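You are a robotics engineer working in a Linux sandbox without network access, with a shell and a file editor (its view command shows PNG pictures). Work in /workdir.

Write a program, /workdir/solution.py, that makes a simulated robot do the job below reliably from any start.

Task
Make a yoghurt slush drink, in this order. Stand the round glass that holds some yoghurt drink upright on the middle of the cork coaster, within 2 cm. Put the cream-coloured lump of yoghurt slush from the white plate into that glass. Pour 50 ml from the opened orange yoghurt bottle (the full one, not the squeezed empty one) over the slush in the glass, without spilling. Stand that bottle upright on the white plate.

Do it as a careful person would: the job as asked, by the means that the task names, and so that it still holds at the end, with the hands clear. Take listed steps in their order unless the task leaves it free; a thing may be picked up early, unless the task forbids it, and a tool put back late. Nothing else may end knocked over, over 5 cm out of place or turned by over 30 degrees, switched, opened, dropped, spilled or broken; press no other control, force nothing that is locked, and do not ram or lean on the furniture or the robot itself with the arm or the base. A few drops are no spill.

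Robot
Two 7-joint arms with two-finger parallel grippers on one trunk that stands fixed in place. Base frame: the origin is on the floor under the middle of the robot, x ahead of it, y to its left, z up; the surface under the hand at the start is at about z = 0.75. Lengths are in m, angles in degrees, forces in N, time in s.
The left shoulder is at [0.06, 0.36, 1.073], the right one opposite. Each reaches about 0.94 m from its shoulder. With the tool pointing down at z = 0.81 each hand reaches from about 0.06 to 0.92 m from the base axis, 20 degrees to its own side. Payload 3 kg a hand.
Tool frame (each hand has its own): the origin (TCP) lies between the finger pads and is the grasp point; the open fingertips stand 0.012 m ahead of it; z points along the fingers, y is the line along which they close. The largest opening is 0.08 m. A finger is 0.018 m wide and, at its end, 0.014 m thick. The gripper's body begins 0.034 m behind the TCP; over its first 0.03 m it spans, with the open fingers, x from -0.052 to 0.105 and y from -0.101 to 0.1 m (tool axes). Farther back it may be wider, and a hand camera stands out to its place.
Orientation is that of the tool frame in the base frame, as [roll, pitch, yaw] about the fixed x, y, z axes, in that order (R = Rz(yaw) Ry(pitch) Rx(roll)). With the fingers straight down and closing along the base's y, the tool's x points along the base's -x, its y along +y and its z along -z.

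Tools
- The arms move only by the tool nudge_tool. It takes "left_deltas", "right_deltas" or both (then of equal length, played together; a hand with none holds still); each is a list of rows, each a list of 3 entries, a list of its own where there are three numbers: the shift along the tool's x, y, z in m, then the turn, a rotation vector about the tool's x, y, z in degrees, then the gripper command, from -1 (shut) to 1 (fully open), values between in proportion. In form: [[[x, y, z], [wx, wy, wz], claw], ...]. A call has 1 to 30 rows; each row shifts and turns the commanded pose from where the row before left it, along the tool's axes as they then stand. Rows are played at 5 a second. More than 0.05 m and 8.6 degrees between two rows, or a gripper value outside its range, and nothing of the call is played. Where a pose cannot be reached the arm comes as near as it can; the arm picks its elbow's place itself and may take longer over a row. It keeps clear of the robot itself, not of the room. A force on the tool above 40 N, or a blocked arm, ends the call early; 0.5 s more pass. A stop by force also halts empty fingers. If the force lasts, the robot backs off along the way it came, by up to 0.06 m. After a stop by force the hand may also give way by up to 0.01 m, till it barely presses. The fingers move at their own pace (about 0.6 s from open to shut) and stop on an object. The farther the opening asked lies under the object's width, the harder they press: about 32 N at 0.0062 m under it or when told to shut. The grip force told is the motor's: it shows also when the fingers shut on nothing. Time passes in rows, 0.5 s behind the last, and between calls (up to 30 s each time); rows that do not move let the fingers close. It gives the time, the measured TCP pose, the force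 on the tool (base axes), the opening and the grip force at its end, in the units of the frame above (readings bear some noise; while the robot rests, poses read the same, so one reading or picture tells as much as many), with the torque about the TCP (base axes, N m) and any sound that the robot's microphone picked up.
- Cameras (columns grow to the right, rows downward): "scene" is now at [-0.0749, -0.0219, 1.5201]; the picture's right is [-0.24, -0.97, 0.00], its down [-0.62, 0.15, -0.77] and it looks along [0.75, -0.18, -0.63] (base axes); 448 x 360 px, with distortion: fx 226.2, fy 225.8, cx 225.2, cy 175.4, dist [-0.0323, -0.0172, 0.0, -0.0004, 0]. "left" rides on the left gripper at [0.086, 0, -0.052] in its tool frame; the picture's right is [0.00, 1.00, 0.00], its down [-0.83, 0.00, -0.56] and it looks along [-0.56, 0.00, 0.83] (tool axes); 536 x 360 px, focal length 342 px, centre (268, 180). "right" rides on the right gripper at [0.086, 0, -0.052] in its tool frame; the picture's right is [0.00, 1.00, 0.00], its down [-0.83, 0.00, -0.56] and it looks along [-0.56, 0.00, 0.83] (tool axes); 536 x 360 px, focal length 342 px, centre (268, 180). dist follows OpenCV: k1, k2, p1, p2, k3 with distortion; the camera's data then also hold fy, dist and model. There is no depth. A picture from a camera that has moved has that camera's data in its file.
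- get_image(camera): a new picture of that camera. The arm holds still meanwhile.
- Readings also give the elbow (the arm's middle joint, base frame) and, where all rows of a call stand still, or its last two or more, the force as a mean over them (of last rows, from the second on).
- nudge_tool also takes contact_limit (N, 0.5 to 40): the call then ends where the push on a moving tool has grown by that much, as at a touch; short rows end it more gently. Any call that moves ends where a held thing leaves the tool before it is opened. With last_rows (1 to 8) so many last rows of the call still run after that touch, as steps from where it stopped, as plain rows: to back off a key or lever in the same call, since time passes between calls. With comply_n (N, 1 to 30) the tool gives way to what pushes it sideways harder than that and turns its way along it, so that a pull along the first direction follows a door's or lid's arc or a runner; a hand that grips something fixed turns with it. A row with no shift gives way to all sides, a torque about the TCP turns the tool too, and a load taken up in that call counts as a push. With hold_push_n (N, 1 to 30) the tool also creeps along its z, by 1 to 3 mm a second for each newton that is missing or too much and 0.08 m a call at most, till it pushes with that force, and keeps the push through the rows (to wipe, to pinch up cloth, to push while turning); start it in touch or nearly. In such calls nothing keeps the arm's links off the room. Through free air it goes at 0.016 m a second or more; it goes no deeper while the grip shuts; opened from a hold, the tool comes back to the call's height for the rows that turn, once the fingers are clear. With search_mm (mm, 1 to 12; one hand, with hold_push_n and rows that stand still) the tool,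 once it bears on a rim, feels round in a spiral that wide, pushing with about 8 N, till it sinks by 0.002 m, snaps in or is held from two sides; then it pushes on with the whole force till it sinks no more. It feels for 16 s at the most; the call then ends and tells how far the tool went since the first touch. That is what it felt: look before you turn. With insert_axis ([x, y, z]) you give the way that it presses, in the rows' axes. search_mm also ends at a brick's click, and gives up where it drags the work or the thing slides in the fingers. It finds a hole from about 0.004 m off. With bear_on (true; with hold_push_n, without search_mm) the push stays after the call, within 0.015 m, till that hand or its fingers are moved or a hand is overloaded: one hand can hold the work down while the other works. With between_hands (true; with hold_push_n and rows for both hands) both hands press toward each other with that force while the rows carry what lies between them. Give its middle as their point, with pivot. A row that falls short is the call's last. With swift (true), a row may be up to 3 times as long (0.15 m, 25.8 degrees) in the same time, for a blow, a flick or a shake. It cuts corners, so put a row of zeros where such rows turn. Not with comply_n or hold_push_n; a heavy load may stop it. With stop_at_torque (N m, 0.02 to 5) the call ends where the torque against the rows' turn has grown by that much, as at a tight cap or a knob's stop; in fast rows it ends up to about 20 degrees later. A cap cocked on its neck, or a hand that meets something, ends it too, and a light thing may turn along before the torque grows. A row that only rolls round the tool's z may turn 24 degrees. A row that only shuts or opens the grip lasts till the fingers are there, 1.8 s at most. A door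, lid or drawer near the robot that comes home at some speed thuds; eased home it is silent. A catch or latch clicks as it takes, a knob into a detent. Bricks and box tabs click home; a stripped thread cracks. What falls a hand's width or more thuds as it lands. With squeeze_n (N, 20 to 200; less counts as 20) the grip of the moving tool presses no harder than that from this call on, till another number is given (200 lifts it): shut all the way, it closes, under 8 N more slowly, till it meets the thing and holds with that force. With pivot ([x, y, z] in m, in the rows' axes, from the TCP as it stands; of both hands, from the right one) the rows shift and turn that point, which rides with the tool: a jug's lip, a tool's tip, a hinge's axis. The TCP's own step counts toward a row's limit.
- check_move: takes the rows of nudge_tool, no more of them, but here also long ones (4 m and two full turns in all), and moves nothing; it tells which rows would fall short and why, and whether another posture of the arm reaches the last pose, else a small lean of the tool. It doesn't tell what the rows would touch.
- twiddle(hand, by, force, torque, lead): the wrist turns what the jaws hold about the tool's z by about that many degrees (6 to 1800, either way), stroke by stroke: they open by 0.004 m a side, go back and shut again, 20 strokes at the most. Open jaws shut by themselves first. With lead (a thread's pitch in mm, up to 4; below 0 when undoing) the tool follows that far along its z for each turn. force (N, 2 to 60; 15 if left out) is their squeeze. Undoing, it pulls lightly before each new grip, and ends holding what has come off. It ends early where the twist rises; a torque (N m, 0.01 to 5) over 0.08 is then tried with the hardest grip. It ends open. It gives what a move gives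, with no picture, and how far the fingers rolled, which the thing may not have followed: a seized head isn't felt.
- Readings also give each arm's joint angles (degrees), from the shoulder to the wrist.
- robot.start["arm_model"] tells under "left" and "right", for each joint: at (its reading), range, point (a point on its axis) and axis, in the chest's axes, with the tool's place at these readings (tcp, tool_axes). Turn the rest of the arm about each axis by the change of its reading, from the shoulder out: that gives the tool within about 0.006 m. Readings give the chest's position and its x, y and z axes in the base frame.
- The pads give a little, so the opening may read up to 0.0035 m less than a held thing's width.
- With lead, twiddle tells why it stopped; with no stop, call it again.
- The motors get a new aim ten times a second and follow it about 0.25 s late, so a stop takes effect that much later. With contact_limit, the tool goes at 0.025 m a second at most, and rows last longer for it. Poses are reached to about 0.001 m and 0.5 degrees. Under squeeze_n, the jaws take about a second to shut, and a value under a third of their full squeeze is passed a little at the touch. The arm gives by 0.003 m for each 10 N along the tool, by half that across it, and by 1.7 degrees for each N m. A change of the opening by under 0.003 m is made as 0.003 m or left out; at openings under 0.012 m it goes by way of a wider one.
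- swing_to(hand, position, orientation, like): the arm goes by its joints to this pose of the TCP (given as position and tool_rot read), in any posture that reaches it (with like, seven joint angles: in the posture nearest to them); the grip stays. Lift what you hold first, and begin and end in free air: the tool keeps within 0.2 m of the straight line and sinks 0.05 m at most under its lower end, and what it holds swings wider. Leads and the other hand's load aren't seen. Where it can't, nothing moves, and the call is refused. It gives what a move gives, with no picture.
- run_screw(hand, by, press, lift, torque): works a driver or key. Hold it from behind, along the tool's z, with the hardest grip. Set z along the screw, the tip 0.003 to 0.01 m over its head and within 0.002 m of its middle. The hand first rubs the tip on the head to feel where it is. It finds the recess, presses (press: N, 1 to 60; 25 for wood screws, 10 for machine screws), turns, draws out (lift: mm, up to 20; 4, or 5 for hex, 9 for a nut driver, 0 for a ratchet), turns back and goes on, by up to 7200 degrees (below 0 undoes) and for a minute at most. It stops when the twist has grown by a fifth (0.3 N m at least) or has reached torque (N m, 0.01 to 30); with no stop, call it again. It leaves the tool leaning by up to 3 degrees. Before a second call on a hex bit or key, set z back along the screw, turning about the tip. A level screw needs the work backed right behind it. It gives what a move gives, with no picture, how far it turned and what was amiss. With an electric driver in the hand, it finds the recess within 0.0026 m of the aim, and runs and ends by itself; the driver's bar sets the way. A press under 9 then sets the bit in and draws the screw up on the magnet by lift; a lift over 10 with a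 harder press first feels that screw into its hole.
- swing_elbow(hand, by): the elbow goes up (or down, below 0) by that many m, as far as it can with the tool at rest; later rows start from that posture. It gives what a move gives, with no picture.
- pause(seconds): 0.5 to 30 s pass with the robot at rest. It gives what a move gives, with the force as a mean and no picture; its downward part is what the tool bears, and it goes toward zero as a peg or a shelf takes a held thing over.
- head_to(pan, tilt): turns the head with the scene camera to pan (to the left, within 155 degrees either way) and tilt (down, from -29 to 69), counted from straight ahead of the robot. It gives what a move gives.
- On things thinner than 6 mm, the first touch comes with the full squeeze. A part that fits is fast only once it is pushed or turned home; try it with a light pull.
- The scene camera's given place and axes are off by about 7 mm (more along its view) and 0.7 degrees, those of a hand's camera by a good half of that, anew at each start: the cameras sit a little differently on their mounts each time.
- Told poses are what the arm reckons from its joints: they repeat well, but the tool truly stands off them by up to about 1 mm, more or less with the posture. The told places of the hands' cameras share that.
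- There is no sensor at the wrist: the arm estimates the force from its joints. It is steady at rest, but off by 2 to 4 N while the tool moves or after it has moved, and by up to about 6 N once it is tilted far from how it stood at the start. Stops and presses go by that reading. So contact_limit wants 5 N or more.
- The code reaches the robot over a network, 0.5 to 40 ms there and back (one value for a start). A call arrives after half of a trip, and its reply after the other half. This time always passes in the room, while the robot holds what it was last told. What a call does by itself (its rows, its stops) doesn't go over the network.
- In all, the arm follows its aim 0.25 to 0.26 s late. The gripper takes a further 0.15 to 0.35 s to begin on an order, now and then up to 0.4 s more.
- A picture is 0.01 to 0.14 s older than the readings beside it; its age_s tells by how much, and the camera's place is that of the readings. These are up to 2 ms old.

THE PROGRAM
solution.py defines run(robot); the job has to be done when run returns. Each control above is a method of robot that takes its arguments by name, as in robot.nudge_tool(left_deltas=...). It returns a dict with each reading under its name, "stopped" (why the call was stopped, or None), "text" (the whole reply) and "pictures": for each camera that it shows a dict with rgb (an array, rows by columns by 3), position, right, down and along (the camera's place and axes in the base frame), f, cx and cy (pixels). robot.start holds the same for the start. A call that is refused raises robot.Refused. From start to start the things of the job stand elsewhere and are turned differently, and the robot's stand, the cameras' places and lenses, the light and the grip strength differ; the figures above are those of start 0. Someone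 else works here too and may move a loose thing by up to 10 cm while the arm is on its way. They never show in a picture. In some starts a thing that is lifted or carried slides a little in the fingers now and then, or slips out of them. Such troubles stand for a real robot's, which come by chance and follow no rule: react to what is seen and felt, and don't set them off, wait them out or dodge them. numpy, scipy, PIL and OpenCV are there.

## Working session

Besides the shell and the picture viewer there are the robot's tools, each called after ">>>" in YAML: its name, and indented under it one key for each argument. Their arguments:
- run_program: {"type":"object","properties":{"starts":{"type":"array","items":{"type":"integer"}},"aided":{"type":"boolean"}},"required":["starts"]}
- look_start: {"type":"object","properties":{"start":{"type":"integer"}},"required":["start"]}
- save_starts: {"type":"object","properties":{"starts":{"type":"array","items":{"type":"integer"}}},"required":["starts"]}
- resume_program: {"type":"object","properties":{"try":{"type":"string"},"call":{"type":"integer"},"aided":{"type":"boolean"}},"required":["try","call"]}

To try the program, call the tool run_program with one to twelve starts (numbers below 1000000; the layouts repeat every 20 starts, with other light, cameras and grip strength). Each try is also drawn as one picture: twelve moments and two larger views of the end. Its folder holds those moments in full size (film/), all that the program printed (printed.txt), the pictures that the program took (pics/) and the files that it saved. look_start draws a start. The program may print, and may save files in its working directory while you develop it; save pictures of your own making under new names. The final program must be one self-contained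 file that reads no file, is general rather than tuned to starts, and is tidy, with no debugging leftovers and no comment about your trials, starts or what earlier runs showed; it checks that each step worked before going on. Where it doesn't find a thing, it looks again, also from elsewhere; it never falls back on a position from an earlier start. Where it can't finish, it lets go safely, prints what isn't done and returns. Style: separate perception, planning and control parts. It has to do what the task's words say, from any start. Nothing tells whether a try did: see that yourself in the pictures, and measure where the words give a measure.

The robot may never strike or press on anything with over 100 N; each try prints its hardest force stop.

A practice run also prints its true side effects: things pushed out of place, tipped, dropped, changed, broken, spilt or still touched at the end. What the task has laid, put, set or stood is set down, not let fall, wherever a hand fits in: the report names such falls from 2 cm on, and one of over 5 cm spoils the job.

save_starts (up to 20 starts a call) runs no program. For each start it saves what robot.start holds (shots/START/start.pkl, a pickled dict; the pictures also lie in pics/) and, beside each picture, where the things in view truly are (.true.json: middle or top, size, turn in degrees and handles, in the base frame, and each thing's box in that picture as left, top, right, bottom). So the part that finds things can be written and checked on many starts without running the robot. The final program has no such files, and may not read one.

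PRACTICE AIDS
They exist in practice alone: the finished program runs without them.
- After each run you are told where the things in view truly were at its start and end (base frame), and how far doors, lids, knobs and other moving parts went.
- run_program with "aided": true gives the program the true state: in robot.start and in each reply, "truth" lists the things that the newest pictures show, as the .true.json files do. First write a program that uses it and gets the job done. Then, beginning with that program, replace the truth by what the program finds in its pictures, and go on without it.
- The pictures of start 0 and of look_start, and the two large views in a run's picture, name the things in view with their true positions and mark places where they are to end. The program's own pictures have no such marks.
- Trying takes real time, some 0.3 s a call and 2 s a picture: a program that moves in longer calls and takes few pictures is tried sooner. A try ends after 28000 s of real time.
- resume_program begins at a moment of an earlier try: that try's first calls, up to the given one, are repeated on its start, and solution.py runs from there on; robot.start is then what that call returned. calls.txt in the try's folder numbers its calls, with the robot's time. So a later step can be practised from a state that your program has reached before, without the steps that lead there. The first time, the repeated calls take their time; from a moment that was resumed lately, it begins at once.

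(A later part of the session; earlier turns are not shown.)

```bash
cd /workdir; cat src/c_planning.py
```

```text
# ======================================================================================
# Planning
# ======================================================================================

class World:
    """Where the things of the job stand, and how far any point is from all the rest."""

    CORNER = np.array([-0.1, -0.9, TABLE])
    CELL = np.array([0.005, 0.005, 0.01])
    CELLS = (260, 370, 56)
    TRUNK_RADIUS = 0.16

    def __init__(self, feet, points):
        self.feet = feet
        self.back = np.percentile(points[:, 0], 99.5)
        points = points[points[:, 2] > TABLE + 0.014]
        for kind, foot in feet.items():
            beside = np.linalg.norm((points - foot)[:, :2], axis=1) > kind.radius + 0.015
            points = points[beside | (points[:, 2] > foot[2] + kind.height + 0.04)]
        points = points[cKDTree(points).query_ball_point(points, 0.012, return_length=True) >= 15]
        cells = np.rint((points - self.CORNER) / self.CELL).astype(int)
        cells = cells[np.all((cells >= 0) & (cells < self.CELLS), 1)]
        tops = np.full(self.CELLS[:2], -1)
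        np.maximum.at(tops, (cells[:, 0], cells[:, 1]), cells[:, 2])
        free = np.arange(self.CELLS[2]) > tops[..., None]
        self.distance = ndimage.distance_transform_edt(free, self.CELL).astype(np.float32)

    def seat(self, place):
        """The height at which a thing stands at this place."""
        return TABLE + max(kind.seat * (gap(self.feet[kind], place) < kind.radius) for kind in (COASTER, PLATE))

    def seat_on(self, kind):
        return self.feet[kind] + kind.seat * UP

    def clearance(self, centres, radii, ignore=()):
        """The least gap between each set of balls and the things around."""
        cells = np.moveaxis((centres - self.CORNER) / self.CELL, -1, 0)
        gaps = ndimage.map_coordinates(self.distance, cells, order=1, mode="nearest")
        gaps = np.minimum(gaps, np.linalg.norm(centres[..., :2], axis=-1) - self.TRUNK_RADIUS)
        gaps = np.minimum(gaps, self.back - centres[..., 0])
        for kind in GRIPS:
            if kind in self.feet and kind not in ignore:
                offsets = centres - self.feet[kind]
                beside = np.maximum(np.linalg.norm(offsets[..., :2], axis=-1) - kind.radius, 0)
                gaps = np.minimum(gaps, np.hypot(beside, np.maximum(offsets[..., 2] - kind.height, 0)))
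        return (gaps - radii).min(-1)


class Kinematics:
    """An arm's joints and links, for many postures at once."""

    def __init__(self, start, hand):
        model = start["arm_model"][hand]
        chest, origin = np.array(start["chest axes"]), np.array(start["chest position"])
        self.zero = np.array(model["at"])
        self.low, self.high = np.array(model["range"]).T
        self.points = np.array(model["point"]) @ chest + origin
        axes = np.array(model["axis"]) @ chest
        self.axes = axes / np.linalg.norm(axes, axis=1, keepdims=True)
        self.tcp = np.array(model["tcp"]) @ chest + origin
        self.tool = Rotation.from_matrix((np.array(model["tool_axes"]) @ chest).T).as_matrix()

    def forward(self, joints):
        """The tool's place and axes, and each joint's point and axis."""
        turn, shift = np.eye(3)[None], np.zeros((len(joints), 3))
        points, axes = [], []
        for point, axis, angles in zip(self.points, self.axes, np.radians(joints - self.zero).T):
            points.append(turn @ point + shift)
            turn = turn @ Rotation.from_rotvec(angles[:, None] * axis).as_matrix()
            axes.append(turn @ axis)
            shift = points[-1] - turn @ point
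        return turn @ self.tcp + shift, turn @ self.tool, np.stack(points, 1), np.stack(axes, 1)

    def follow(self, joints, poses):
        """Go on to nearby poses with little motion of the joints. Gives joints, misses and joint points."""
        goal, middle, half = tool_axes(poses), (self.low + self.high) / 2, (self.high - self.low) / 2
        for rounds_left in range(3, -1, -1):
            place, tool, points, axes = self.forward(joints)
            miss = np.c_[poses[:, :3] - place, 0.15 * np.cross(tool, goal, axis=1).sum(2)]
            if not rounds_left:
                return joints, np.linalg.norm(miss, axis=1), points
            jacobian = np.concatenate([np.cross(axes, place[:, None] - points), 0.3 * axes], 2)
            shy = -0.1 * (rounds_left == 3) * ((joints - middle) / half) ** 7
            needed = (miss - np.einsum("nj,njk->nk", shy, jacobian))[..., None]
            step = jacobian @ np.linalg.solve(jacobian.transpose(0, 2, 1) @ jacobian + 2e-4 * np.eye(6), needed)
            joints = np.clip(joints + np.degrees(np.clip(shy + step[..., 0], -0.5, 0.5)), self.low, self.high)

    def margin(self, joints):
        return np.minimum(joints - self.low, self.high - joints).min(-1)


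def hand_balls(opening):
    """Balls [x, y, z, radius] in the tool's frame that cover the hand."""
    fingers = [(0, side * (opening / 2 + y), z, radius) for side in (-1, 1)
               for y, z, radius in ((0.007, 0.003, 0.011), (0.012, -0.012, 0.013), (0.015, -0.026, 0.013))]
    palm = [(0, y, z, radius) for y in np.linspace(-0.078, 0.078, 6) for z, radius in ((-0.056, 0.026), (-0.08, 0.033))]
    camera = [(0.092, 0, -0.067, 0.027), (0.06, 0, -0.08, 0.025), (-0.04, 0, -0.067, 0.028)]
    wrist = [(0, 0, -0.12, 0.055), (0, 0.06, -0.13, 0.035), (0, -0.06, -0.13, 0.035), (0, 0, -0.165, 0.06),
             (0, 0, -0.21, 0.06)]
    return np.array(fingers + palm + camera + wrist)


def between(paths, reach=0.04, turn=12.0):
    """Paths [path, pose, 5] with more poses filled in, so that no step is longer than given."""
    parts = [paths[:, :1]]
    for first, last in zip(np.moveaxis(paths[:, :-1], 1, 0), np.moveaxis(paths[:, 1:], 1, 0)):
        step = last - first
        count = int(np.ceil(max(np.linalg.norm(step[:, :3], axis=1).max() / reach, abs(step[:, 3:]).max() / turn)))
        parts.append(first[:, None] + step[:, None] * np.linspace(0, 1, count + 1)[1:, None])
    return np.concatenate(parts, 1)


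def raised(pose, by):
    return pose + np.r_[by * UP, 0, 0]


def look_pose(point, heading, pitch, distance=0.24):
    """A pose from which the hand's camera sees a point steeply from above."""
    pose = np.r_[0, 0, 0, heading, pitch]
    sight = direction(heading, min(pitch + CAMERA_PITCH - 6, 120))
    pose[:3] = point - distance * sight - tool_axes(pose) @ CAMERA_PLACE
    return pose


def grasp_poses(grip, foot, heading, pitch):
    """Where to look at a thing from, where the fingers are just over it, and where they grasp it."""
    grasp = np.r_[foot + grip.height * UP, heading, pitch]
    slope = max(pitch, 65)
    rise = grip.kind.height - grip.height + FINGERTIP + 0.02
    over = grasp - np.r_[direction(heading, slope) * rise / np.sin(np.radians(slope)), 0, 0]
    return look_pose(foot + grip.kind.height * UP, heading, min(pitch, 100)), over, grasp


def pick_leg(grip, foot, heading, pitch):
    look, over, grasp = grasp_poses(grip, foot, heading, pitch)
    return np.array([look, over, grasp, raised(grasp, 0.04)])


def stand_leg(grip, foot, heading, pitch):
    look, over, down = grasp_poses(grip, foot, heading, pitch)
    return np.array([raised(down, 0.06), raised(down, 0.03), down, over, look])


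def drop_in_leg(glass, heading, pitch):
    """Bring the fingertips down to the rim of the glass, and leave again."""
    rim = glass + GLASS.height * UP
    low, look = np.r_[rim + (FINGERTIP + 0.003) * UP, heading, pitch], look_pose(rim, heading, pitch)
    return np.array([look, raised(low, 0.05), low, raised(low, 0.03), look])


def pour_pose(glass, mouth, heading, pitch, tilt):
    """The pose that holds the bottle tilted, its lip inside the rim and its wall just clear of it.

    The mouth is given in the tool's frame; at the tilt 0 the bottle hangs upright beside the glass.
    """
    inset, angle = 0.018, np.radians(max(tilt, 1))
    height = min(0.075, (inset * np.cos(angle) + 0.006) / np.sin(angle))
    back = GLASS.profile[-1][0] - np.interp(tilt, [0, 18], [-0.03, inset])
    lip = glass + (GLASS.height + height) * UP - back * direction(heading)
    pose = np.r_[0, 0, 0, heading, pitch + tilt]
    pose[:3] = lip - BOTTLE.radius * direction(heading, tilt) - tool_axes(pose) @ mouth
    return pose


def pour_leg(glass, mouth, heading, pitch):
    poses = [pour_pose(glass, mouth, heading, pitch, tilt) for tilt in (0, 18, 40, MAX_TILT, 40, 18, 0)]
    return np.array([raised(poses[0], 0.05)] + poses)


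def nominal_mouth(pitch):
    """Where the mouth of a freshly grasped bottle is in the tool's frame."""
    return (BOTTLE.height - GRIPS[BOTTLE].height) * UP @ tool_axes(np.r_[0, 0, 0, 0, pitch])


MAX_TILT = 88.0


def bottle_keeps(tilt):
    """Millilitres that stay in the bottle at a tilt."""
    z, step = np.linspace(BOTTLE_BORE[0][1], BOTTLE.height, 200, retstep=True)
    radius = bore_at(BOTTLE_BORE, z)
    shore = np.clip((BOTTLE_BORE[-1][0] - (BOTTLE.height - z) / np.tan(np.radians(max(tilt, 1)))) / radius, -1, 1)
    return 1e6 * step * np.sum(radius ** 2 * (np.arccos(shore) - shore * np.sqrt(1 - shore ** 2)))


def tilt_that_keeps(millilitres):
    tilts = np.arange(MAX_TILT, 0, -1)
    return float(np.interp(millilitres, [bottle_keeps(tilt) for tilt in tilts], tilts))


def glass_holds(low, high):
    """Millilitres between two levels in the glass."""
    return 1e6 * (high - low) * np.pi * np.mean(bore_at(GLASS_BORE, np.linspace(low, high, 20)) ** 2)


@dataclass(frozen=True)
class Stage:
    """A stretch of work: leg(heading, pitch) gives its poses. With a load the tool keeps its pitch."""
    leg: object
    target: Kind = None
    load: Grip = None
    pitches: tuple = ()


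@dataclass(frozen=True)
class Plan:
    """The way to the first stage, that stage's heading and pitch, and the path through all stages."""
    cost: float
    hand: str
    route: np.ndarray
    heading: float
    pitch: float
    path: np.ndarray


class Planner:
    """Chooses headings, pitches and heights that keep the arm within its range and clear of things."""

    HEADINGS = np.arange(-180.0, 180.0, 15.0)
    HEIGHTS = (0.0, 0.13, 0.17, 0.22, 0.28, 0.36, 0.45)
    ROOM = 0.03
    BEAM = 90

    def __init__(self, start, world):
        self.world = world
        self.arms = {hand: Kinematics(start, hand) for hand in HANDS}

    def plans(self, hand, pose, joints, stages):
        """All good ways for a hand through the stages, best first."""
        paths, joints, costs = pose[None, None], joints[None], np.zeros(1)
        for stage in stages:
            parents, legs, leg_costs = self._options(stage, paths[:, -1])
            if not len(parents):
                return []
            routes, route_costs = self._routes(stage, paths[parents, -1], legs[:, 0])
            joints, arm_costs = self._track(hand, stage, joints[parents], np.hstack([routes, legs]))
            costs = costs[parents] + leg_costs + route_costs + arm_costs
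            kept = [index for index in np.argsort(costs)[:self.BEAM] if np.isfinite(costs[index])]
            paths, joints, costs = np.hstack([paths[parents], routes[:, 1:], legs[:, 1:]])[kept], joints[kept], costs[kept]
            if not kept:
                return []
            if stage is stages[0]:
                first_end = paths.shape[1] - legs.shape[1] // 2 - 1
        return [Plan(cost, hand, path[1:4], path[3, 3], path[first_end, 4], path) for cost, path in zip(costs, paths)]

    def _crowding(self, clearance):
        return np.where(clearance > 0.002, 3 * ramp(clearance, self.ROOM, 0) ** 2, np.inf)

    def _clearance(self, stage, paths, ignore=()):
        """The least gap between the hand with its load and the things around, along each path."""
        poses = between(paths, 0.03, 15)
        balls = hand_balls(OPEN)
        centres = poses[..., None, :3] + balls[:, :3] @ np.swapaxes(tool_axes(poses), -1, -2)
        clearance = self.world.clearance(centres, balls[:, 3], ignore)
        if stage.load:
            kind = stage.load.kind
            axis = direction(poses[..., 3], poses[..., 4] - poses[:, :1, 4] - 90)
            heights = np.linspace(0.7 * kind.radius, kind.height - 0.7 * kind.radius, 3) - stage.load.height
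            centres = poses[..., None, :3] + heights[:, None] * axis[..., None, :]
            clearance = np.minimum(clearance, self.world.clearance(centres, kind.radius, tuple(ignore) + (kind,)))
        return clearance.min(1)

    def _options(self, stage, ends):
        """The clear legs of a stage, paired with the paths that they can follow and turned either way round."""
        pitches = np.unique(ends[:, 4]) if stage.load else stage.pitches
        choices = np.array(list(itertools.product(self.HEADINGS, pitches)))
        legs = np.array([stage.leg(heading, pitch) for heading, pitch in choices])
        costs = self._crowding(self._clearance(stage, legs, (stage.target,)))
        if not stage.load:
            costs += abs(choices[:, 1] - pitches[0]) / 60
        laps = 360 * (np.round(ends[:, 3] / 360)[:, None, None] + np.array([-1, 0, 1]))
        usable = (abs(choices[:, 0, None] + laps - ends[:, 3, None, None]) < 280) & np.isfinite(costs)[:, None]
        if stage.load:
            usable &= (choices[:, 1] == ends[:, 4, None])[..., None]
        parents, chosen, lap = np.nonzero(usable)
        legs = legs[chosen]
        legs[..., 3] += laps[parents, 0, lap, None]
        return parents, legs, costs[chosen]

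    def _routes(self, stage, starts, goals):
        """Up, across and down between poses, no higher than needed."""
        best, costs = np.zeros((len(starts), 4, 5)), np.full(len(starts), np.inf)
        ignore = (stage.load.kind,) if stage.load else ()
        for height in self.HEIGHTS:
            todo = np.flatnonzero(costs > height)
            if not len(todo):
                break
            routes = np.stack([starts, starts, goals, goals], 1)[todo]
            routes[:, 1:3, 2] = np.maximum(routes[:, 1:3, 2], TABLE + height)
            at_start = self._clearance(stage, routes[:, :1], ignore)
            allowance = np.maximum(0.008 - at_start, 0)
            new_costs = self._crowding(self._clearance(stage, routes, ignore) + allowance) + height
            better = new_costs <= costs[todo]
            best[todo[better]], costs[todo[better]] = routes[better], new_costs[better]
        return best, costs

    def _track(self, hand, stage, joints, paths):
        """Follow paths with the arm's model. Gives the joints at their ends and what they cost."""
        arm = self.arms[hand]
        misses, margins, clearances, travel = [], [], [], 0.0
        for poses in np.moveaxis(between(paths, 0.06, 15), 1, 0)[1:]:
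            previous = joints
            joints, miss, points = arm.follow(joints, poses)
            forearm = points[:, 5, None] + np.linspace(0, 1, 6)[:, None] * (points[:, 3] - points[:, 5])[:, None]
            clearances.append(np.minimum(self.world.clearance(forearm, 0.075, (stage.load and stage.load.kind,)),
                                         forearm[..., 2].min(1) - TABLE - 0.075))
            misses.append(miss)
            margins.append(arm.margin(joints))
            travel = travel + abs(joints - previous).sum(1)
        costs = 2 * ramp(np.min(margins, 0), 25, 0) ** 2 + self._crowding(np.min(clearances, 0)) + travel / 1500
        return joints, np.where(np.max(misses, 0) < 0.003, costs, np.inf)
```

```bash
cd /workdir; cat src/d_control.py src/z_dev.py
```

```text
# ======================================================================================
# Control
# ======================================================================================

class Setback(Exception):
    """Something went otherwise than planned, and the step has to be taken up again."""


@dataclass(frozen=True)
class Pace:
    """Top speed, acceleration and turning speed of a move."""
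    speed: float
    acceleration: float
    turning: float


BRISK = Pace(0.22, 0.7, 40.0)
GENTLE = Pace(0.14, 0.25, 30.0)
ROW_TIME = 0.2
MAX_ROWS = 30


class Body:
    """The robot's calls and its newest readings."""

    def __init__(self, robot):
        self.robot, self.reading = robot, robot.start

    def nudge(self, hand, rows, **options):
        self.reading = self.robot.nudge_tool(**{hand + "_deltas": rows}, **options)
        return self.reading["stopped"]

    def pause(self, seconds):
        self.reading = self.robot.pause(seconds=seconds)

    def picture(self, hand):
        return self.robot.get_image(camera=hand)["pictures"][hand]

    def would_reach(self, hand, rows):
        reply = self.robot.check_move(**{hand + "_deltas": rows})
        return not any("would fall short" in key for key in reply)


class Arm:
    """Moves one hand along poses and works its fingers."""

    def __init__(self, body, hand):
        self.body, self.hand = body, hand
        self.claw = 1.0
        place, axes = self.tool()
        heading = np.degrees(np.arctan2(axes[0, 1], -axes[1, 1]))
        pitch = np.degrees(np.arctan2(-axes[2, 2], axes[:, 2] @ direction(heading)))
        self.pose = np.r_[place, heading, pitch]

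    def tool(self):
        return read_tool(self.body.reading, self.hand)

    @property
    def joints(self):
        return np.array(self.body.reading[self.hand + "_joint angles"])

    @property
    def opening(self):
        return self.body.reading[self.hand + "_grip_width"]

    def rows(self, poses):
        """Rows that lead from the measured pose through these poses."""
        place, axes = self.tool()
        rows = []
        for pose, goal in zip(poses, tool_axes(poses)):
            turn = Rotation.from_matrix(axes.T @ goal).as_rotvec(degrees=True)
            rows.append([(axes.T @ (pose[:3] - place)).tolist(), turn.tolist(), self.claw])
            place, axes = pose[:3], goal
        return rows

    def can_follow(self, path):
        """Ask the robot whether the arm reaches along a path, as far as one question goes."""
        poses = between(path[None], 0.5, 60)[0]
        steps = abs(np.diff(poses, axis=0))
        fits = (np.cumsum(np.linalg.norm(steps[:, :3], axis=1)) < 3.9) & (np.cumsum(steps[:, 3:].sum(1)) < 700)
        return self.body.would_reach(self.hand, self.rows(poses[1:][fits][:MAX_ROWS]))

    def sweep(self, poses, pace):
        """Move through poses in one smooth go, or in several if it takes long."""
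        path = np.vstack([self.pose, poses])
        steps = np.diff(path, axis=0)
        lengths = np.linalg.norm(steps[:, :3], axis=1)
        times = np.r_[0, np.cumsum(np.maximum(lengths / pace.speed, np.hypot(*steps[:, 3:].T) / pace.turning))]
        parts = int(np.pi / 2 * times[-1] / (MAX_ROWS * ROW_TIME)) + 1
        duration = max(np.pi / 2 * times[-1] / parts, np.pi * np.sqrt(lengths.sum() / parts / (2 * pace.acceleration)))
        eased = (1 - np.cos(np.linspace(0, np.pi, int(duration / ROW_TIME) + 2)[1:])) / 2
        for part in range(parts):
            self._play(np.array([np.interp((part + eased) * times[-1] / parts, times, values) for values in path.T]).T)

    def go(self, poses, pace):
        """Move to each pose in turn, coming to rest at each."""
        for pose in np.atleast_2d(poses):
            if abs(pose - self.pose).max() > 2e-4:
                self.sweep([pose], pace)

    def feel_toward(self, pose, step=0.002, force=6.0):
        """Creep straight to a pose. Tells whether something was touched on the way."""
        count = min(MAX_ROWS, int(np.linalg.norm((pose - self.pose)[:3]) / step) + 1)
        return self._play(np.linspace(self.pose, pose, count + 1)[1:], contact_limit=force)

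    def _play(self, poses, **options):
        stopped = self.body.nudge(self.hand, self.rows(poses), **options)
        place, axes = self.tool()
        turns = Rotation.from_matrix(axes.T @ tool_axes(poses)).magnitude()
        misses = np.linalg.norm(poses[:, :3] - place, axis=1) + 0.2 * turns
        if not stopped and misses[-1] < 0.015:
            self.pose = poses[-1]
            return False
        self.pose = np.r_[place, poses[misses.argmin(), 3:]]
        if stopped and "contact_limit" in options:
            return True
        raise Setback(f"the {self.hand} arm did not get through a move ({stopped or 'it fell short'})")

    def _set_fingers(self, claw, **options):
        self.claw = claw
        self.body.nudge(self.hand, [[[0, 0, 0], [0, 0, 0], claw]] * 3, **options)
        for _ in range(6):
            before = self.opening
            self.body.pause(0.5)
            if abs(self.opening - before) < 0.0005:
                break

    def close(self, force):
        self._set_fingers(-1.0, squeeze_n=force)

    def open(self):
        self._set_fingers(1.0)




# ---- development hooks
import pickle as _pk, time as _time, traceback as _tb
_logf = open('log.txt', 'w')
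_T = {}
_KEY={GLASS:'round glass',COASTER:'coaster',PLATE:'side plate',LUMP:'lump of yoghurt slush',BOTTLE:'opened yoghurt bottle'}
np.set_printoptions(precision=3, suppress=True, linewidth=220)
def _log(*a): print(*a, file=_logf, flush=True)
_J = []
def _wrap(cls, name, after):
    f = getattr(cls, name)
    def g(self, *a, **k):
        t = _time.process_time()
        r = f(self, *a, **k)
        after(self, r, a, _time.process_time() - t)
        return r
    setattr(cls, name, g)
_N = [0]
def _picture(self, hand):
    r = self.robot.get_image(camera=hand); _N[0] += 1
    _T.update({t['name']: t for t in r.get('truth', [])})
    j = _J[0]
    _pk.dump(dict(pic=r['pictures'][hand], hand=hand, truth=dict(_T), read={k: v for k, v in self.reading.items() if k not in ('pictures', 'truth', 'arm_model')},
                  load=j.load and j.load.kind.name, feet=j.world and {k.name: v for k, v in j.world.feet.items()}, by=[f.name for f in _tb.extract_stack()[-6:-1]]), open(f'p{_N[0]:02d}.pkl', 'wb'))
    return r['pictures'][hand]
Body.picture = _picture
def _err(kind, foot):
    t = _T.get(_KEY[kind]); return ((foot - np.array(t['centre']))[:2] * 1e3).round(1) if t else ''
_wrap(Job, '__init__', lambda s, r, a, t: (_J.append(s), _pk.dump(s.start, open('start.pkl', 'wb'))))
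_wrap(World, '__init__', lambda s, r, a, t: (_pk.dump(({k.name: v for k, v in a[0].items()}, a[1]), open('world.pkl', 'wb')), _log('world', {k.name: (v, _err(k, v)) for k, v in s.feet.items()}, 'back', s.back)))
_wrap(Job, 'spot', lambda s, r, a, t: _log(f'  p{_N[0]} spot', a[0].name, a[1], r and (round(r.score, 2), r.foot, _err(a[0], r.foot))))
_wrap(Planner, 'plans', lambda s, r, a, t: _log(f'  plans {a[0]} n={len(r)} {t:.1f}s', r and round(r[0].cost, 2)))
_wrap(Arm, 'can_follow', lambda s, r, a, t: r or _log('  check fails', s.hand, a[0][3:, 3].round(), _CK[0]))
_CK = [0]
def _would(self, hand, rows):
    reply = self.robot.check_move(**{hand + "_deltas": rows}); _CK[0] = (len(rows), reply['text'][:200])
    return not any("would fall short" in key for key in reply)
Body.would_reach = _would
_wrap(Job, 'best_plan', lambda s, r, a, t: _log('PLAN', r and (r.hand, round(r.cost, 2), r.heading, r.pitch, list(dict.fromkeys(r.path[:, 3].round().tolist())), 'z', r.route[:, 2])))
def _nudged(s, r, a, t):
    h = a[0]; q = s.reading
    _log(f"    t{q['time_s']} {h[0]} n{len(a[1])}", q[h + '_position'], 'w', q[h + '_grip_width'], 'F', q[h + '_ft_force'], 'q', np.round(q[h + '_joint angles']).astype(int).tolist(), (r or '')[:110], *[v for k, v in q.items() if 'sound' in k or 'heard' in k])
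_wrap(Body, 'nudge', _nudged)
_wrap(Job, 'measure', lambda s, r, a, t: _log(f'MEASURE p{_N[0]} first {s.first_level * 1e3:.2f} poured {s.poured:.1f} tilt {s.deepest_tilt} mouth', (s.mouth - nominal_mouth(s.arm.pose[4])) * 1e3))
```

```bash
cd /workdir; cat src/e_job.py
```

```text
# ======================================================================================
# The job
# ======================================================================================

SURVEY_HEIGHT = TABLE + 0.45
SURVEY_STATIONS = {
    "left": ((0.42, 0.48, 72), (0.66, 0.46, 82), (0.66, 0.20, 82)),
    "right": ((0.42, -0.12, 72), (0.66, -0.16, 82))}
PARKING = {"left": np.array([0.36, 0.56, SURVEY_HEIGHT]), "right": np.array([0.36, -0.56, SURVEY_HEIGHT])}


class Job:
    """Takes the steps of the job in their order, checks each, and takes it up again after a setback."""

    def __init__(self, robot):
        self.start = robot.start
        self.body = Body(robot)
        self.arms = {hand: Arm(self.body, hand) for hand in HANDS}
        self.cameras = {hand: HandCamera(robot.start, hand) for hand in HANDS}
        self.world = self.planner = None
        self.arm = None
        self.load = None
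        self.taken_from = None
        self.mouth = None
        self.lump_in = False
        self.first_level = None
        self.poured = 0.0
        self.deepest_tilt = None
        self.pouring_over = False

    # ---- the order of the work

    def work(self):
        self.survey()
        for _ in range(24):
            step = self.next_step()
            if not step:
                return
            try:
                step()
            except Setback as setback:
                print(f"Trying again: {setback}.")
                self.check_load()
        raise Failure("there were too many setbacks")

    def next_step(self):
        held = self.load and self.load.kind
        if held is GLASS:
            return lambda: self.stand_on(COASTER)
        if held is LUMP:
            return self.put_lump_in
        if held is BOTTLE:
            return (lambda: self.stand_on(PLATE)) if self.pouring_over else self.pour
        if not self.stands_on(GLASS, COASTER, 0.01):
            return lambda: self.pick(GLASS, [self.standing(GLASS, COASTER)])
        if not self.lump_in:
            return lambda: self.pick(LUMP, [self.dropping_in()])
        if not (self.pouring_over and self.stands_on(BOTTLE, PLATE, 0.03)):
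            pouring = [] if self.pouring_over else [self.pouring()]
            return lambda: self.pick(BOTTLE, pouring + [self.standing(BOTTLE, PLATE)])
        return None

    def stands_on(self, kind, base, within):
        return bool(self.world) and kind in self.world.feet and gap(self.world.feet[kind], self.world.feet[base]) < within

    def left_undone(self):
        steps = {
            "stand the glass on the coaster": self.stands_on(GLASS, COASTER, 0.02),
            "put the slush into the glass": self.lump_in,
            f"pour {PORTION_ML:.0f} ml ({self.poured:.0f} ml were measured)": abs(self.poured - PORTION_ML) < 7,
            "stand the bottle on the plate": self.stands_on(BOTTLE, PLATE, 0.04)}
        return [step for step, done in steps.items() if not done]

    # ---- looking

    def survey(self):
        """Look over the table with both hands' cameras: find the things of the job and map all others."""
        for arm in self.arms.values():
            arm.go([np.r_[arm.pose[:2], SURVEY_HEIGHT, arm.pose[3:]], np.r_[PARKING[arm.hand], arm.pose[3:]]], BRISK)
        views, points = [], []
        for shift in (0.0, 0.05):
            for hand in HANDS:
                for first, middle, last in self.survey_with(self.arms[hand], shift):
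                    views += [first, middle, last]
                    points.append(stereo_points(middle, [first, last]))
            feet = {kind: agree([find(view, kind, TABLE) for view in views]) for kind in KINDS if kind is not LUMP}
            if feet[PLATE] is not None:
                feet[LUMP] = agree([find(view, LUMP, TABLE + PLATE.seat, feet[PLATE], PLATE.radius) for view in views])
            missing = [kind.name for kind in KINDS if feet.get(kind) is None]
            if not missing:
                self.world = World(feet, np.vstack(points))
                self.planner = Planner(self.start, self.world)
                return
        raise Failure("the " + " and the ".join(missing) + " could not be found")

    def survey_with(self, arm, shift):
        """Three views, close together, from each of a hand's stations."""
        home, pictures = arm.pose, []
        for x, y, pitch in SURVEY_STATIONS[arm.hand]:
            for dx, dy in ((0, 0), (0, -0.06), (-0.06, -0.06)):
                arm.go(np.r_[x + dx - shift, y + dy - 2 * shift, SURVEY_HEIGHT, home[3], pitch], BRISK)
                pictures.append(self.body.picture(arm.hand))
        arm.go(home, BRISK)
        camera = self.cameras[arm.hand]
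        camera.calibrate(pictures)
        views = [camera.view(picture) for picture in pictures]
        return list(zip(views[::3], views[1::3], views[2::3]))

    def view(self, blockers=()):
        return self.cameras[self.arm.hand].view(self.body.picture(self.arm.hand), self.arm.opening, blockers)

    def blockers(self, kind):
        """What may hide a part of this thing: the load, and the things that stand on it."""
        feet = {other: foot for other, foot in self.world.feet.items() if kind.seat and other in GRIPS}
        if self.load:
            feet[self.load.kind] = self.arm.tool()[0] - (self.load.height + 0.003) * UP
        return [other.hull(foot) for other, foot in feet.items()]

    def spot(self, kind, within, view=None):
        """Look for a thing around the place where it was last seen."""
        view, last = view or self.view(self.blockers(kind)), self.world.feet[kind]
        cover = 0.4 if kind.seat else 0.65
        sighting = find(view, kind, last[2], last, within, cover)
        if sighting and not kind.seat and abs(self.world.seat(sighting.foot) - last[2]) > 0.001:
            sighting = find(view, kind, self.world.seat(sighting.foot), sighting.foot, 0.02, cover)
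        return sighting

    def confirm(self, kind):
        """Take a thing's exact place from a new picture; search for it if it isn't where it was."""
        sighting = self.spot(kind, 0.015)
        if not (sighting and sighting.score > 0.4):
            self.search(kind)
            raise Setback(f"the {kind.name} was not seen where it was expected")
        self.world.feet[kind] = sighting.foot

    def recheck(self, kind, retreat):
        """Make sure from close by that a thing is still in its place; else back off."""
        sighting = self.spot(kind, 0.012)
        if not (sighting and sighting.score > 0.25):
            self.go(retreat)
            raise Setback(f"the {kind.name} was not seen in its place from close by")

    def search(self, kind):
        """Look for a thing from several places around the one where it was last seen."""
        sightings = []
        for dx, dy in ((0, 0), (0, 1), (0, -1), (-1, 0), (1, 0), (-1, 2), (-1, -2), (1, 2), (1, -2), (-2, 0), (2, 0)):
            point = self.world.feet[kind] + [0.09 * dx, 0.09 * dy, kind.height]
            stage = Stage(lambda heading, pitch: look_pose(point, heading, pitch, 0.34)[None], None, self.load,
                          (self.arm.pose[4], 80))
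            plan = self.best_plan([stage], [self.arm.hand])
            if plan:
                self.go(plan.route)
                sightings.append(self.spot(kind, 0.3))
                foot = agree(sightings)
                if foot is not None:
                    self.world.feet[kind] = foot
                    return
        raise Failure(f"the {kind.name} could not be found again")

    # ---- getting there

    def standing(self, kind, base):
        grip, foot = GRIPS[kind], self.world.seat_on(base)
        return Stage(lambda heading, pitch: stand_leg(grip, foot, heading, pitch), kind, grip)

    def dropping_in(self):
        return Stage(lambda heading, pitch: drop_in_leg(self.world.feet[GLASS], heading, pitch), GLASS, GRIPS[LUMP])

    def pouring(self):
        def leg(heading, pitch):
            return pour_leg(self.world.feet[GLASS], nominal_mouth(pitch), heading, pitch)
        return Stage(leg, GLASS, GRIPS[BOTTLE])

    def best_plan(self, stages, hands):
        """The best plan that the robot says it can follow, or None."""
        plans = [plan for hand in hands
                 for plan in self.planner.plans(hand, self.arms[hand].pose, self.arms[hand].joints, stages)]
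        plans.sort(key=lambda plan: plan.cost)
        return next((plan for plan in plans[:40] if self.arms[plan.hand].can_follow(plan.path)), None)

    def set_out(self, stages):
        """Go to where the first stage begins, with the hand that holds the load or is best placed."""
        hands = [self.arm.hand] if self.load else HANDS
        plan = self.best_plan(stages, hands) or (self.load and self.best_plan(stages[:1], hands))
        if not plan:
            raise Failure(f"no clear way was found to work with the {stages[0].target.name}")
        if self.arm and self.arm.hand != plan.hand:
            self.park()
        self.arm = self.arms[plan.hand]
        self.go(plan.route)
        return plan.heading, plan.pitch

    def park(self):
        stage = Stage(lambda heading, pitch: np.r_[PARKING[self.arm.hand], heading, pitch][None], pitches=(90,))
        plan = self.best_plan([stage], [self.arm.hand])
        self.go(plan.route if plan else np.r_[self.arm.pose[:2], SURVEY_HEIGHT, self.arm.pose[3:]])

    def go(self, poses):
        for pose in np.atleast_2d(poses):
            self.arm.go(pose, GENTLE if self.load else BRISK)
            if self.load and not self.holds(self.load):
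                raise Setback(f"the {self.load.kind.name} slipped out of the fingers")

    # ---- taking and putting down

    def holds(self, grip):
        return abs(self.arm.opening - grip.width) < 0.008

    def check_load(self):
        """After a setback: if the load is gone, find where it has come to lie."""
        if self.load:
            self.body.pause(1.5)
            if not self.holds(self.load):
                kind, self.load = self.load.kind, None
                self.arm.open()
                self.world.feet[kind] = np.r_[self.arm.pose[:2], self.world.seat(self.arm.pose)]
                self.go(raised(self.arm.pose, 0.06))
                self.search(kind)

    def pick(self, kind, later_stages):
        grip = GRIPS[kind]

        def leg(heading, pitch):
            return pick_leg(grip, self.world.feet[kind], heading, pitch)

        heading, pitch = self.set_out([Stage(leg, kind, None, grip.pitches)] + later_stages)
        self.confirm(kind)
        look, over, grasp, lifted = leg(heading, pitch)
        self.go(over)
        self.recheck(kind, look)
        touched = self.arm.feel_toward(grasp, 0.004, 8.0)
        if not touched:
            self.arm.close(grip.force)
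        if touched or not self.holds(grip):
            self.arm.open()
            self.go([over, look])
            raise Setback(f"the fingers did not get hold of the {kind.name}")
        self.load, self.taken_from, self.mouth = grip, self.world.feet.pop(kind), nominal_mouth(pitch)
        self.go(lifted)

    def stand_on(self, base):
        kind = self.load.kind
        heading, pitch = self.set_out([self.standing(kind, base)])
        self.confirm(base)
        leg = stand_leg(self.load, self.world.seat_on(base), heading, pitch)
        self.go(leg[1])
        self.recheck(base, leg[0])
        self.set_down(leg)
        self.confirm(kind)
        self.confirm(base)

    def set_down(self, leg):
        """Lower the load till it stands, let go and draw back."""
        _, near, down, over, look = leg
        self.go(near)
        for _ in range(4):
            height = self.arm.pose[2]
            touched = self.arm.feel_toward(raised(down, -0.012))
            if not touched or self.arm.pose[2] < down[2] + 0.003 or self.arm.pose[2] > height - 0.002:
                break
        kind, self.load = self.load.kind, None
        self.world.feet[kind] = np.r_[down[:2], self.world.seat(down)]
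        self.arm.open()
        self.go([raised(over, max(0.0, self.arm.pose[2] - down[2])), look])

    def put_lump_in(self):
        heading, pitch = self.set_out([self.dropping_in()])
        self.confirm(GLASS)
        look, near, low, clear, _ = drop_in_leg(self.world.feet[GLASS], heading, pitch)
        self.go(near)
        self.recheck(GLASS, look)
        self.arm.feel_toward(low)
        self.load = None
        self.arm.open()
        self.go([clear, look])
        self.lump_in = True
        self.confirm(GLASS)

    # ---- pouring

    def pour(self):
        heading, pitch = self.set_out([self.pouring(), self.standing(BOTTLE, PLATE)])
        self.confirm(GLASS)
        for _ in range(6):
            self.go(pour_pose(self.world.feet[GLASS], self.mouth, heading, pitch, 0))
            self.measure()
            tilt = self.next_tilt()
            if tilt is None:
                break
            poses = [pour_pose(self.world.feet[GLASS], self.mouth, heading, pitch, angle)
                     for angle in np.linspace(0, tilt, 30)]
            self.arm.sweep(poses, GENTLE)
            self.deepest_tilt = tilt
            self.body.pause(2.0)
            self.arm.sweep(poses[::-1], GENTLE)
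            self.body.pause(2.0)
        self.pouring_over = True

    def measure(self):
        """Beside the glass: see how the bottle sits in the fingers and how much has been poured."""
        picture, camera = self.body.picture(self.arm.hand), self.cameras[self.arm.hand]
        place, axes = self.arm.tool()
        mouth = held_mouth(camera.view(picture, self.arm.opening), place + axes @ self.mouth)
        if mouth is not None:
            self.mouth = axes.T @ (mouth - place)
        view = camera.view(picture, self.arm.opening, self.blockers(GLASS))
        sighting = self.spot(GLASS, 0.015, view)
        level = sighting and drink_level(view, sighting.foot)
        if not level:
            raise Setback("the drink in the glass could not be seen")
        self.world.feet[GLASS] = sighting.foot
        self.first_level = self.first_level or level
        self.poured = glass_holds(self.first_level, level)

    def next_tilt(self):
        """The tilt that brings the portion nearer without passing it, or None once it is poured."""
        missing = PORTION_ML - self.poured
        if self.deepest_tilt is None:
            return tilt_that_keeps(BOTTLE_FULL_ML - 0.8 * PORTION_ML)
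        if missing < 2.5 or self.deepest_tilt >= MAX_TILT:
            return None
        return tilt_that_keeps(bottle_keeps(self.deepest_tilt) - min(missing, 0.8 * missing + 3))

    # ---- ending

    def finish(self):
        """Put back whatever is still held, and bring the hand clear."""
        if self.load:
            def leg(heading, pitch):
                return stand_leg(grip, self.taken_from, heading, pitch)

            grip = self.load
            plan = self.best_plan([Stage(leg, grip.kind, grip)], [self.arm.hand])
            if plan:
                self.go(plan.route)
            foot = self.taken_from if plan else np.r_[self.arm.pose[:2], self.world.seat(self.arm.pose)]
            self.set_down(stand_leg(grip, foot, *self.arm.pose[3:]))
        if self.arm:
            self.park()


def run(robot):
    job = Job(robot)
    for part in (job.work, job.finish):
        try:
            part()
        except (Failure, Setback, robot.Refused) as trouble:
            print(f"Stopped: {trouble}.")
    undone = job.left_undone()
    print("Not done: " + "; ".join(undone) + "." if undone else f"Done; {job.poured:.0f} ml were poured.")
```

```bash
cd /workdir; cut -c1-200 runs/008_start0/log.txt | grep -v "check fails" | sed -n 28,110p; ls runs/008_start0 runs/008_start0/film
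```

```text
    t64.5 r n5 [0.8515, -0.1613, 0.8739] w 0.0802 F [-0.7, -1.3, 0.2] q [10, 66, 8, 44, -5, 66, -30] 
  p17 spot glass 0.012 (1.0, array([ 0.853, -0.159,  0.75 ]), array([0.5, 0.2]))
    t67.5 r n12 [0.8528, -0.1587, 0.829] w 0.0802 F [-0.4, 0.1, 0.8] q [11, 73, 8, 37, -5, 66, -30] 
    t69.0 r n3 [0.8528, -0.1585, 0.8291] w 0.0718 F [-0.1, 0.2, 0.8] q [11, 73, 8, 37, -5, 66, -30] 
    t71.7 r n5 [0.8536, -0.1594, 0.8683] w 0.0718 F [0.0, 0.2, -1.2] q [10, 70, 8, 38, -5, 68, -30] 
  plans right n=23 0.1s 1.33
PLAN ('right', np.float64(1.33), np.float64(255.0), np.float64(95.0), [225.0, 255.0], 'z', array([0.868, 0.894, 0.894]))
    t75.9 r n18 [0.5792, 0.0016, 0.8931] w 0.0718 F [0.7, -0.3, -1.1] q [16, 27, 20, 112, -9, 39, -36] 
  p18 spot coaster 0.015 (1.0, array([0.581, 0.002, 0.75 ]), array([ 1.4, -0.1]))
    t77.3 r n4 [0.5811, 0.0016, 0.8639] w 0.0718 F [0.7, -0.3, -1.9] q [16, 31, 19, 111, -10, 36, -35] 
  p19 spot coaster 0.012 (1.0, array([0.581, 0.001, 0.75 ]), array([ 0.8, -0.7]))
    t81.2 r n22 [0.5813, 0.0023, 0.8351] w 0.0718 F [0.2, -0.4, 0.8] q [17, 34, 18, 111, -11, 33, -34] stopped in row 17 (right hand): the force on the tool changed by as much as was asked; the comman
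    t82.8 r n3 [0.5813, 0.0023, 0.8352] w 0.0802 F [0.0, -0.3, 1.1] q [17, 34, 18, 111, -11, 33, -34] 
    t84.9 r n3 [0.5799, -0.0027, 0.881] w 0.0802 F [2.1, -0.2, 0.3] q [15, 28, 19, 112, -9, 37, -36] 
    t86.4 r n5 [0.5735, -0.0271, 1.0111] w 0.0802 F [0.3, 0.4, 0.5] q [11, 13, 23, 113, -2, 51, -41] 
  p20 spot glass 0.015 (0.95, array([0.583, 0.002, 0.756]), array([1.9, 1. ]))
  p21 spot coaster 0.015 (1.0, array([0.582, 0.002, 0.75 ]), array([2. , 0.5]))
  plans left n=90 0.6s 0.37
  plans right n=90 0.6s 0.31
PLAN ('right', np.float64(0.31), np.float64(240.0), np.float64(90.0), [255.0, 240.0], 'z', array([1.012, 0.958, 0.958]))
    t90.3 r n10 [0.4765, -0.2546, 0.9592] w 0.0802 F [0.1, 0.1, -0.8] q [1, -10, 13, 148, 3, 42, -48] 
  p22 spot lump of slush 0.015 (1.0, array([ 0.491, -0.231,  0.756]), array([ 0.9, -0.8]))
    t91.8 r n5 [0.4915, -0.2305, 0.8295] w 0.0802 F [-0.8, -0.2, 1.2] q [3, 12, 13, 147, -8, 21, -37] 
  p23 spot lump of slush 0.012 (0.97, array([ 0.49 , -0.231,  0.756]), array([-0.3, -1.4]))
    t95.0 r n13 [0.4916, -0.2313, 0.7825] w 0.0802 F [-0.4, -0.5, 1.1] q [5, 21, 9, 145, -12, 15, -35] 
    t97.3 r n3 [0.4917, -0.2313, 0.7825] w 0.0578 F [-0.2, -0.5, 1.0] q [5, 21, 9, 145, -12, 15, -35] 
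    t99.9 r n5 [0.4909, -0.2304, 0.8214] w 0.0578 F [0.3, -0.4, -0.7] q [3, 14, 12, 147, -9, 20, -37] 
  plans right n=23 0.0s 0.15
PLAN ('right', np.float64(0.15), np.float64(255.0), np.float64(90.0), [240.0, 255.0], 'z', array([0.822, 1.008, 1.008]))
    t103.8 r n17 [0.5755, -0.024, 1.0072] w 0.0578 F [-0.3, -0.7, -0.1] q [13, 16, 22, 108, -7, 57, -38] 
  p24 spot glass 0.015 (0.97, array([0.583, 0.002, 0.756]), array([2. , 0.9]))
    t105.8 r n7 [0.5826, 0.0017, 0.9131] w 0.0578 F [-0.5, -0.9, 0.2] q [16, 27, 20, 107, -12, 48, -33] 
  p25 spot glass 0.012 (1.0, array([0.582, 0.002, 0.756]), array([1.1, 0.8]))
    t111.6 r n26 [0.5834, 0.0014, 0.8638] w 0.057 F [-0.9, -0.2, 0.5] q [17, 32, 18, 108, -14, 43, -31] 
    t113.1 r n3 [0.5835, 0.0014, 0.8638] w 0.0798 F [-0.8, -0.3, 1.0] q [17, 32, 18, 108, -14, 43, -31] 
    t115.3 r n3 [0.5827, 0.0024, 0.8929] w 0.0798 F [1.2, 0.6, -1.6] q [17, 29, 19, 107, -13, 46, -32] 
    t116.8 r n5 [0.5753, -0.0245, 1.0074] w 0.0798 F [0.0, 0.8, -1.7] q [13, 16, 22, 108, -7, 57, -37] 
  p26 spot glass 0.015 (1.0, array([0.584, 0.013, 0.756]), array([1.7, 0.4]))
  plans left n=90 1.3s 0.23
  plans right n=90 1.2s 0.14
PLAN ('right', np.float64(0.14), np.float64(255.0), np.float64(95.0), [255.0], 'z', array([1.008, 1.012, 1.012]))
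    t120.4 r n2 [0.5766, -0.0158, 1.0116] w 0.0798 F [0.3, -0.8, 0.0] q [12, 15, 23, 110, -4, 52, -40] 
  p27 spot glass 0.015 (1.0, array([0.584, 0.013, 0.756]), array([ 2.4, -0. ]))
    t122.0 r n5 [0.5834, 0.0105, 0.8801] w 0.0798 F [0.5, -1.3, 0.7] q [16, 30, 20, 110, -10, 38, -34] 
  p28 spot glass 0.012 (0.88, array([0.583, 0.013, 0.756]), array([ 1.2, -0.3]))
    t124.9 r n12 [0.5839, 0.0127, 0.835] w 0.0798 F [-0.6, 0.2, 0.2] q [18, 35, 18, 109, -12, 34, -33] 
    t126.9 r n3 [0.5838, 0.0122, 0.8352] w 0.0718 F [0.5, -0.3, -0.2] q [18, 35, 18, 109, -12, 34, -33] 
    t129.9 r n5 [0.5849, 0.013, 0.8733] w 0.0695 F [0.4, -0.4, -4.0] q [17, 31, 19, 109, -11, 38, -34] 
  plans right n=24 0.0s 0.07
PLAN ('right', np.float64(0.07), np.float64(255.0), np.float64(95.0), [255.0], 'z', array([0.874, 0.894, 0.894]))
    t131.3 r n4 [0.5818, 0.0026, 0.894] w 0.0695 F [0.2, 0.1, -2.3] q [15, 28, 20, 111, -9, 39, -35] 
  p29 spot coaster 0.015 (1.0, array([0.581, 0.003, 0.75 ]), array([0.8, 0.5]))
    t132.7 r n4 [0.5811, 0.0028, 0.8646] w 0.0695 F [0.4, -0.7, -2.7] q [16, 31, 19, 111, -10, 36, -34] 
  p30 spot coaster 0.012 (1.0, array([0.581, 0.002, 0.75 ]), array([ 1., -0.]))
    t136.0 r n22 [0.5807, 0.0017, 0.8419] w 0.0695 F [-0.3, -1.1, -1.7] q [16, 33, 18, 112, -12, 34, -34] stopped in row 14 (right hand): the force on the tool changed by as much as was asked; the com
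    t137.1 r n10 [0.581, 0.0026, 0.8419] w 0.0695 F [-0.2, -0.5, -1.0] q [17, 33, 18, 111, -12, 34, -34] stopped in row 3 (right hand): the force on the tool changed by as much as was asked; the comma
    t138.6 r n3 [0.5802, 0.0021, 0.842] w 0.0798 F [0.1, -0.5, 0.8] q [17, 33, 18, 111, -12, 34, -34] 
    t140.8 r n3 [0.5803, -0.0017, 0.8876] w 0.0798 F [0.8, -1.1, -1.7] q [14, 28, 20, 112, -9, 38, -36] 
    t142.3 r n5 [0.5732, -0.0261, 1.0117] w 0.0798 F [0.6, -0.8, -0.6] q [10, 14, 24, 112, -2, 51, -41] 
  p31 spot glass 0.015 (0.99, array([0.582, 0.001, 0.756]), array([1.6, 0.5]))
  p32 spot coaster 0.015 (1.0, array([0.582, 0.003, 0.75 ]), array([1.9, 0.3]))
  plans left n=90 1.9s 1.73
  plans right n=0 0.0s []
PLAN None
  plans right n=23 0.0s 0.14
PLAN ('right', np.float64(0.14), np.float64(195.0), np.float64(90.0), [255.0, 195.0], 'z', array([1.012, 1.2  , 1.2  ]))
    t149.7 r n22 [0.3612, -0.5595, 1.2028] w 0.0798 F [1.5, -0.1, -0.5] q [-21, -36, -9, 133, -6, 83, -43] 
runs/008_start0:
calls.txt
film
film.png
log.txt
p01.pkl
p02.pkl
p03.pkl
p04.pkl
p05.pkl
p06.pkl
p07.pkl
p08.pkl
p09.pkl
p10.pkl
p11.pkl
p12.pkl
p13.pkl
p14.pkl
p15.pkl
p16.pkl
p17.pkl
p18.pkl
p19.pkl
p20.pkl
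p21.pkl
p22.pkl
p23.pkl
p24.pkl
p25.pkl
p26.pkl
p27.pkl
p28.pkl
p29.pkl
p30.pkl
p31.pkl
p32.pkl
pics
printed.txt
solution.py
start.pkl
world.pkl

runs/008_start0/film:
00_0s.png
01_11s.png
02_23s.png
03_34s.png
04_46s.png
05_63s.png
06_81s.png
07_92s.png
08_104s.png
09_119s.png
10_136s.png
11_150s.png
```

```bash
cd /workdir; cat dev/pk.py; cat dev/cam.py; ls dev; cat runs/008_start0/printed.txt; tail -5 runs/008_start0/calls.txt
```

```text
import sys,pickle,glob,numpy as np,cv2
from PIL import Image
out=sys.argv[1]; cols=int(sys.argv[2]); x0,y0,x1,y1,sc=map(float,sys.argv[3].split(','))
ims=[]
for f in sys.argv[4:]:
    im=pickle.load(open(f,'rb'))['pic']['rgb'][int(y0):int(y1),int(x0):int(x1)]
    im=cv2.resize(im,None,fx=sc,fy=sc,interpolation=cv2.INTER_CUBIC if sc>1 else cv2.INTER_AREA).copy()
    cv2.putText(im,f.split('/')[-1][:-4],(2,12),0,0.45,(255,0,0),1); ims.append(im)
while len(ims)%cols: ims.append(ims[0]*0)
Image.fromarray(np.vstack([np.hstack(ims[i:i+cols]) for i in range(0,len(ims),cols)])).save(out)
import numpy as np, cv2, pickle
def proj(p,X):
    X=np.atleast_2d(X)-p['position']
    x=X@p['right'];y=X@p['down'];z=X@p['along']
    a=x/z;b=y/z
    if 'dist' in p:
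        k1,k2,p1,p2,k3=p['dist'];r2=a*a+b*b;s=1+k1*r2+k2*r2*r2+k3*r2**3
        a,b=a*s+2*p1*a*b+p2*(r2+2*a*a),b*s+p1*(r2+2*b*b)+2*p2*a*b
    return np.stack([p['cx']+p['f']*a,p['cy']+p.get('fy',p['f'])*b],-1)
def ortho(p,origin,u,v,ur,vr,res):
    us=np.arange(ur[0],ur[1],res);vs=np.arange(vr[1],vr[0],-res)
    U,V=np.meshgrid(us,vs)
    X=np.array(origin)+U[...,None]*np.array(u)+V[...,None]*np.array(v)
    q=proj(p,X.reshape(-1,3)).reshape(*U.shape,2).astype(np.float32)-0.5
    return cv2.remap(p['rgb'],q[...,0],q[...,1],cv2.INTER_CUBIC)
def grid(im,ur,vr,res,step=0.01):
    im=im.copy(); ov=im.copy()
    for u in np.arange(np.ceil(ur[0]/step)*step,ur[1],step):
        x=int(round((u-ur[0])/res)); cv2.line(ov,(x,0),(x,im.shape[0]),(255,0,0) if abs(u)<1e-6 else (0,0,255),1)
    for v in np.arange(np.ceil(vr[0]/step)*step,vr[1],step):
        y=int(round((vr[1]-v)/res)); cv2.line(ov,(0,y),(im.shape[1],y),(255,0,0) if abs(v)<1e-6 else (0,0,255),1)
    return cv2.addWeighted(im,0.75,ov,0.25,0)
def side(p,c,ur=(-0.05,0.05),vr=(-0.01,0.11),res=0.0002):
    d=np.array(c)-p['position'];d[2]=0;d/=np.linalg.norm(d)
    u=np.array([d[1],-d[0],0])
    return grid(ortho(p,c,u,[0,0,1],ur,vr,res),ur,vr,res)
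ba.py
ba2.py
build.sh
cal.pkl
calf.pkl
cam.py
f1.py
f2.py
f3.py
f4.py
f5.py
k1.py
kin.py
lib0.py
m1.py
mont.py
pk.py
s3.py
st1.py
sweep.py
sweep2.py
t1.py
t2.py
t3.py
t4.py
t5.py
t6.py
Stopped: no clear way was found to work with the opened bottle.
Not done: pour 50 ml (0 ml were measured); stand the bottle on the plate.
137 144.7 s check_move
138 144.7 s check_move
139 144.7 s check_move
140 144.8 s check_move
141 149.7 s nudge_tool
```

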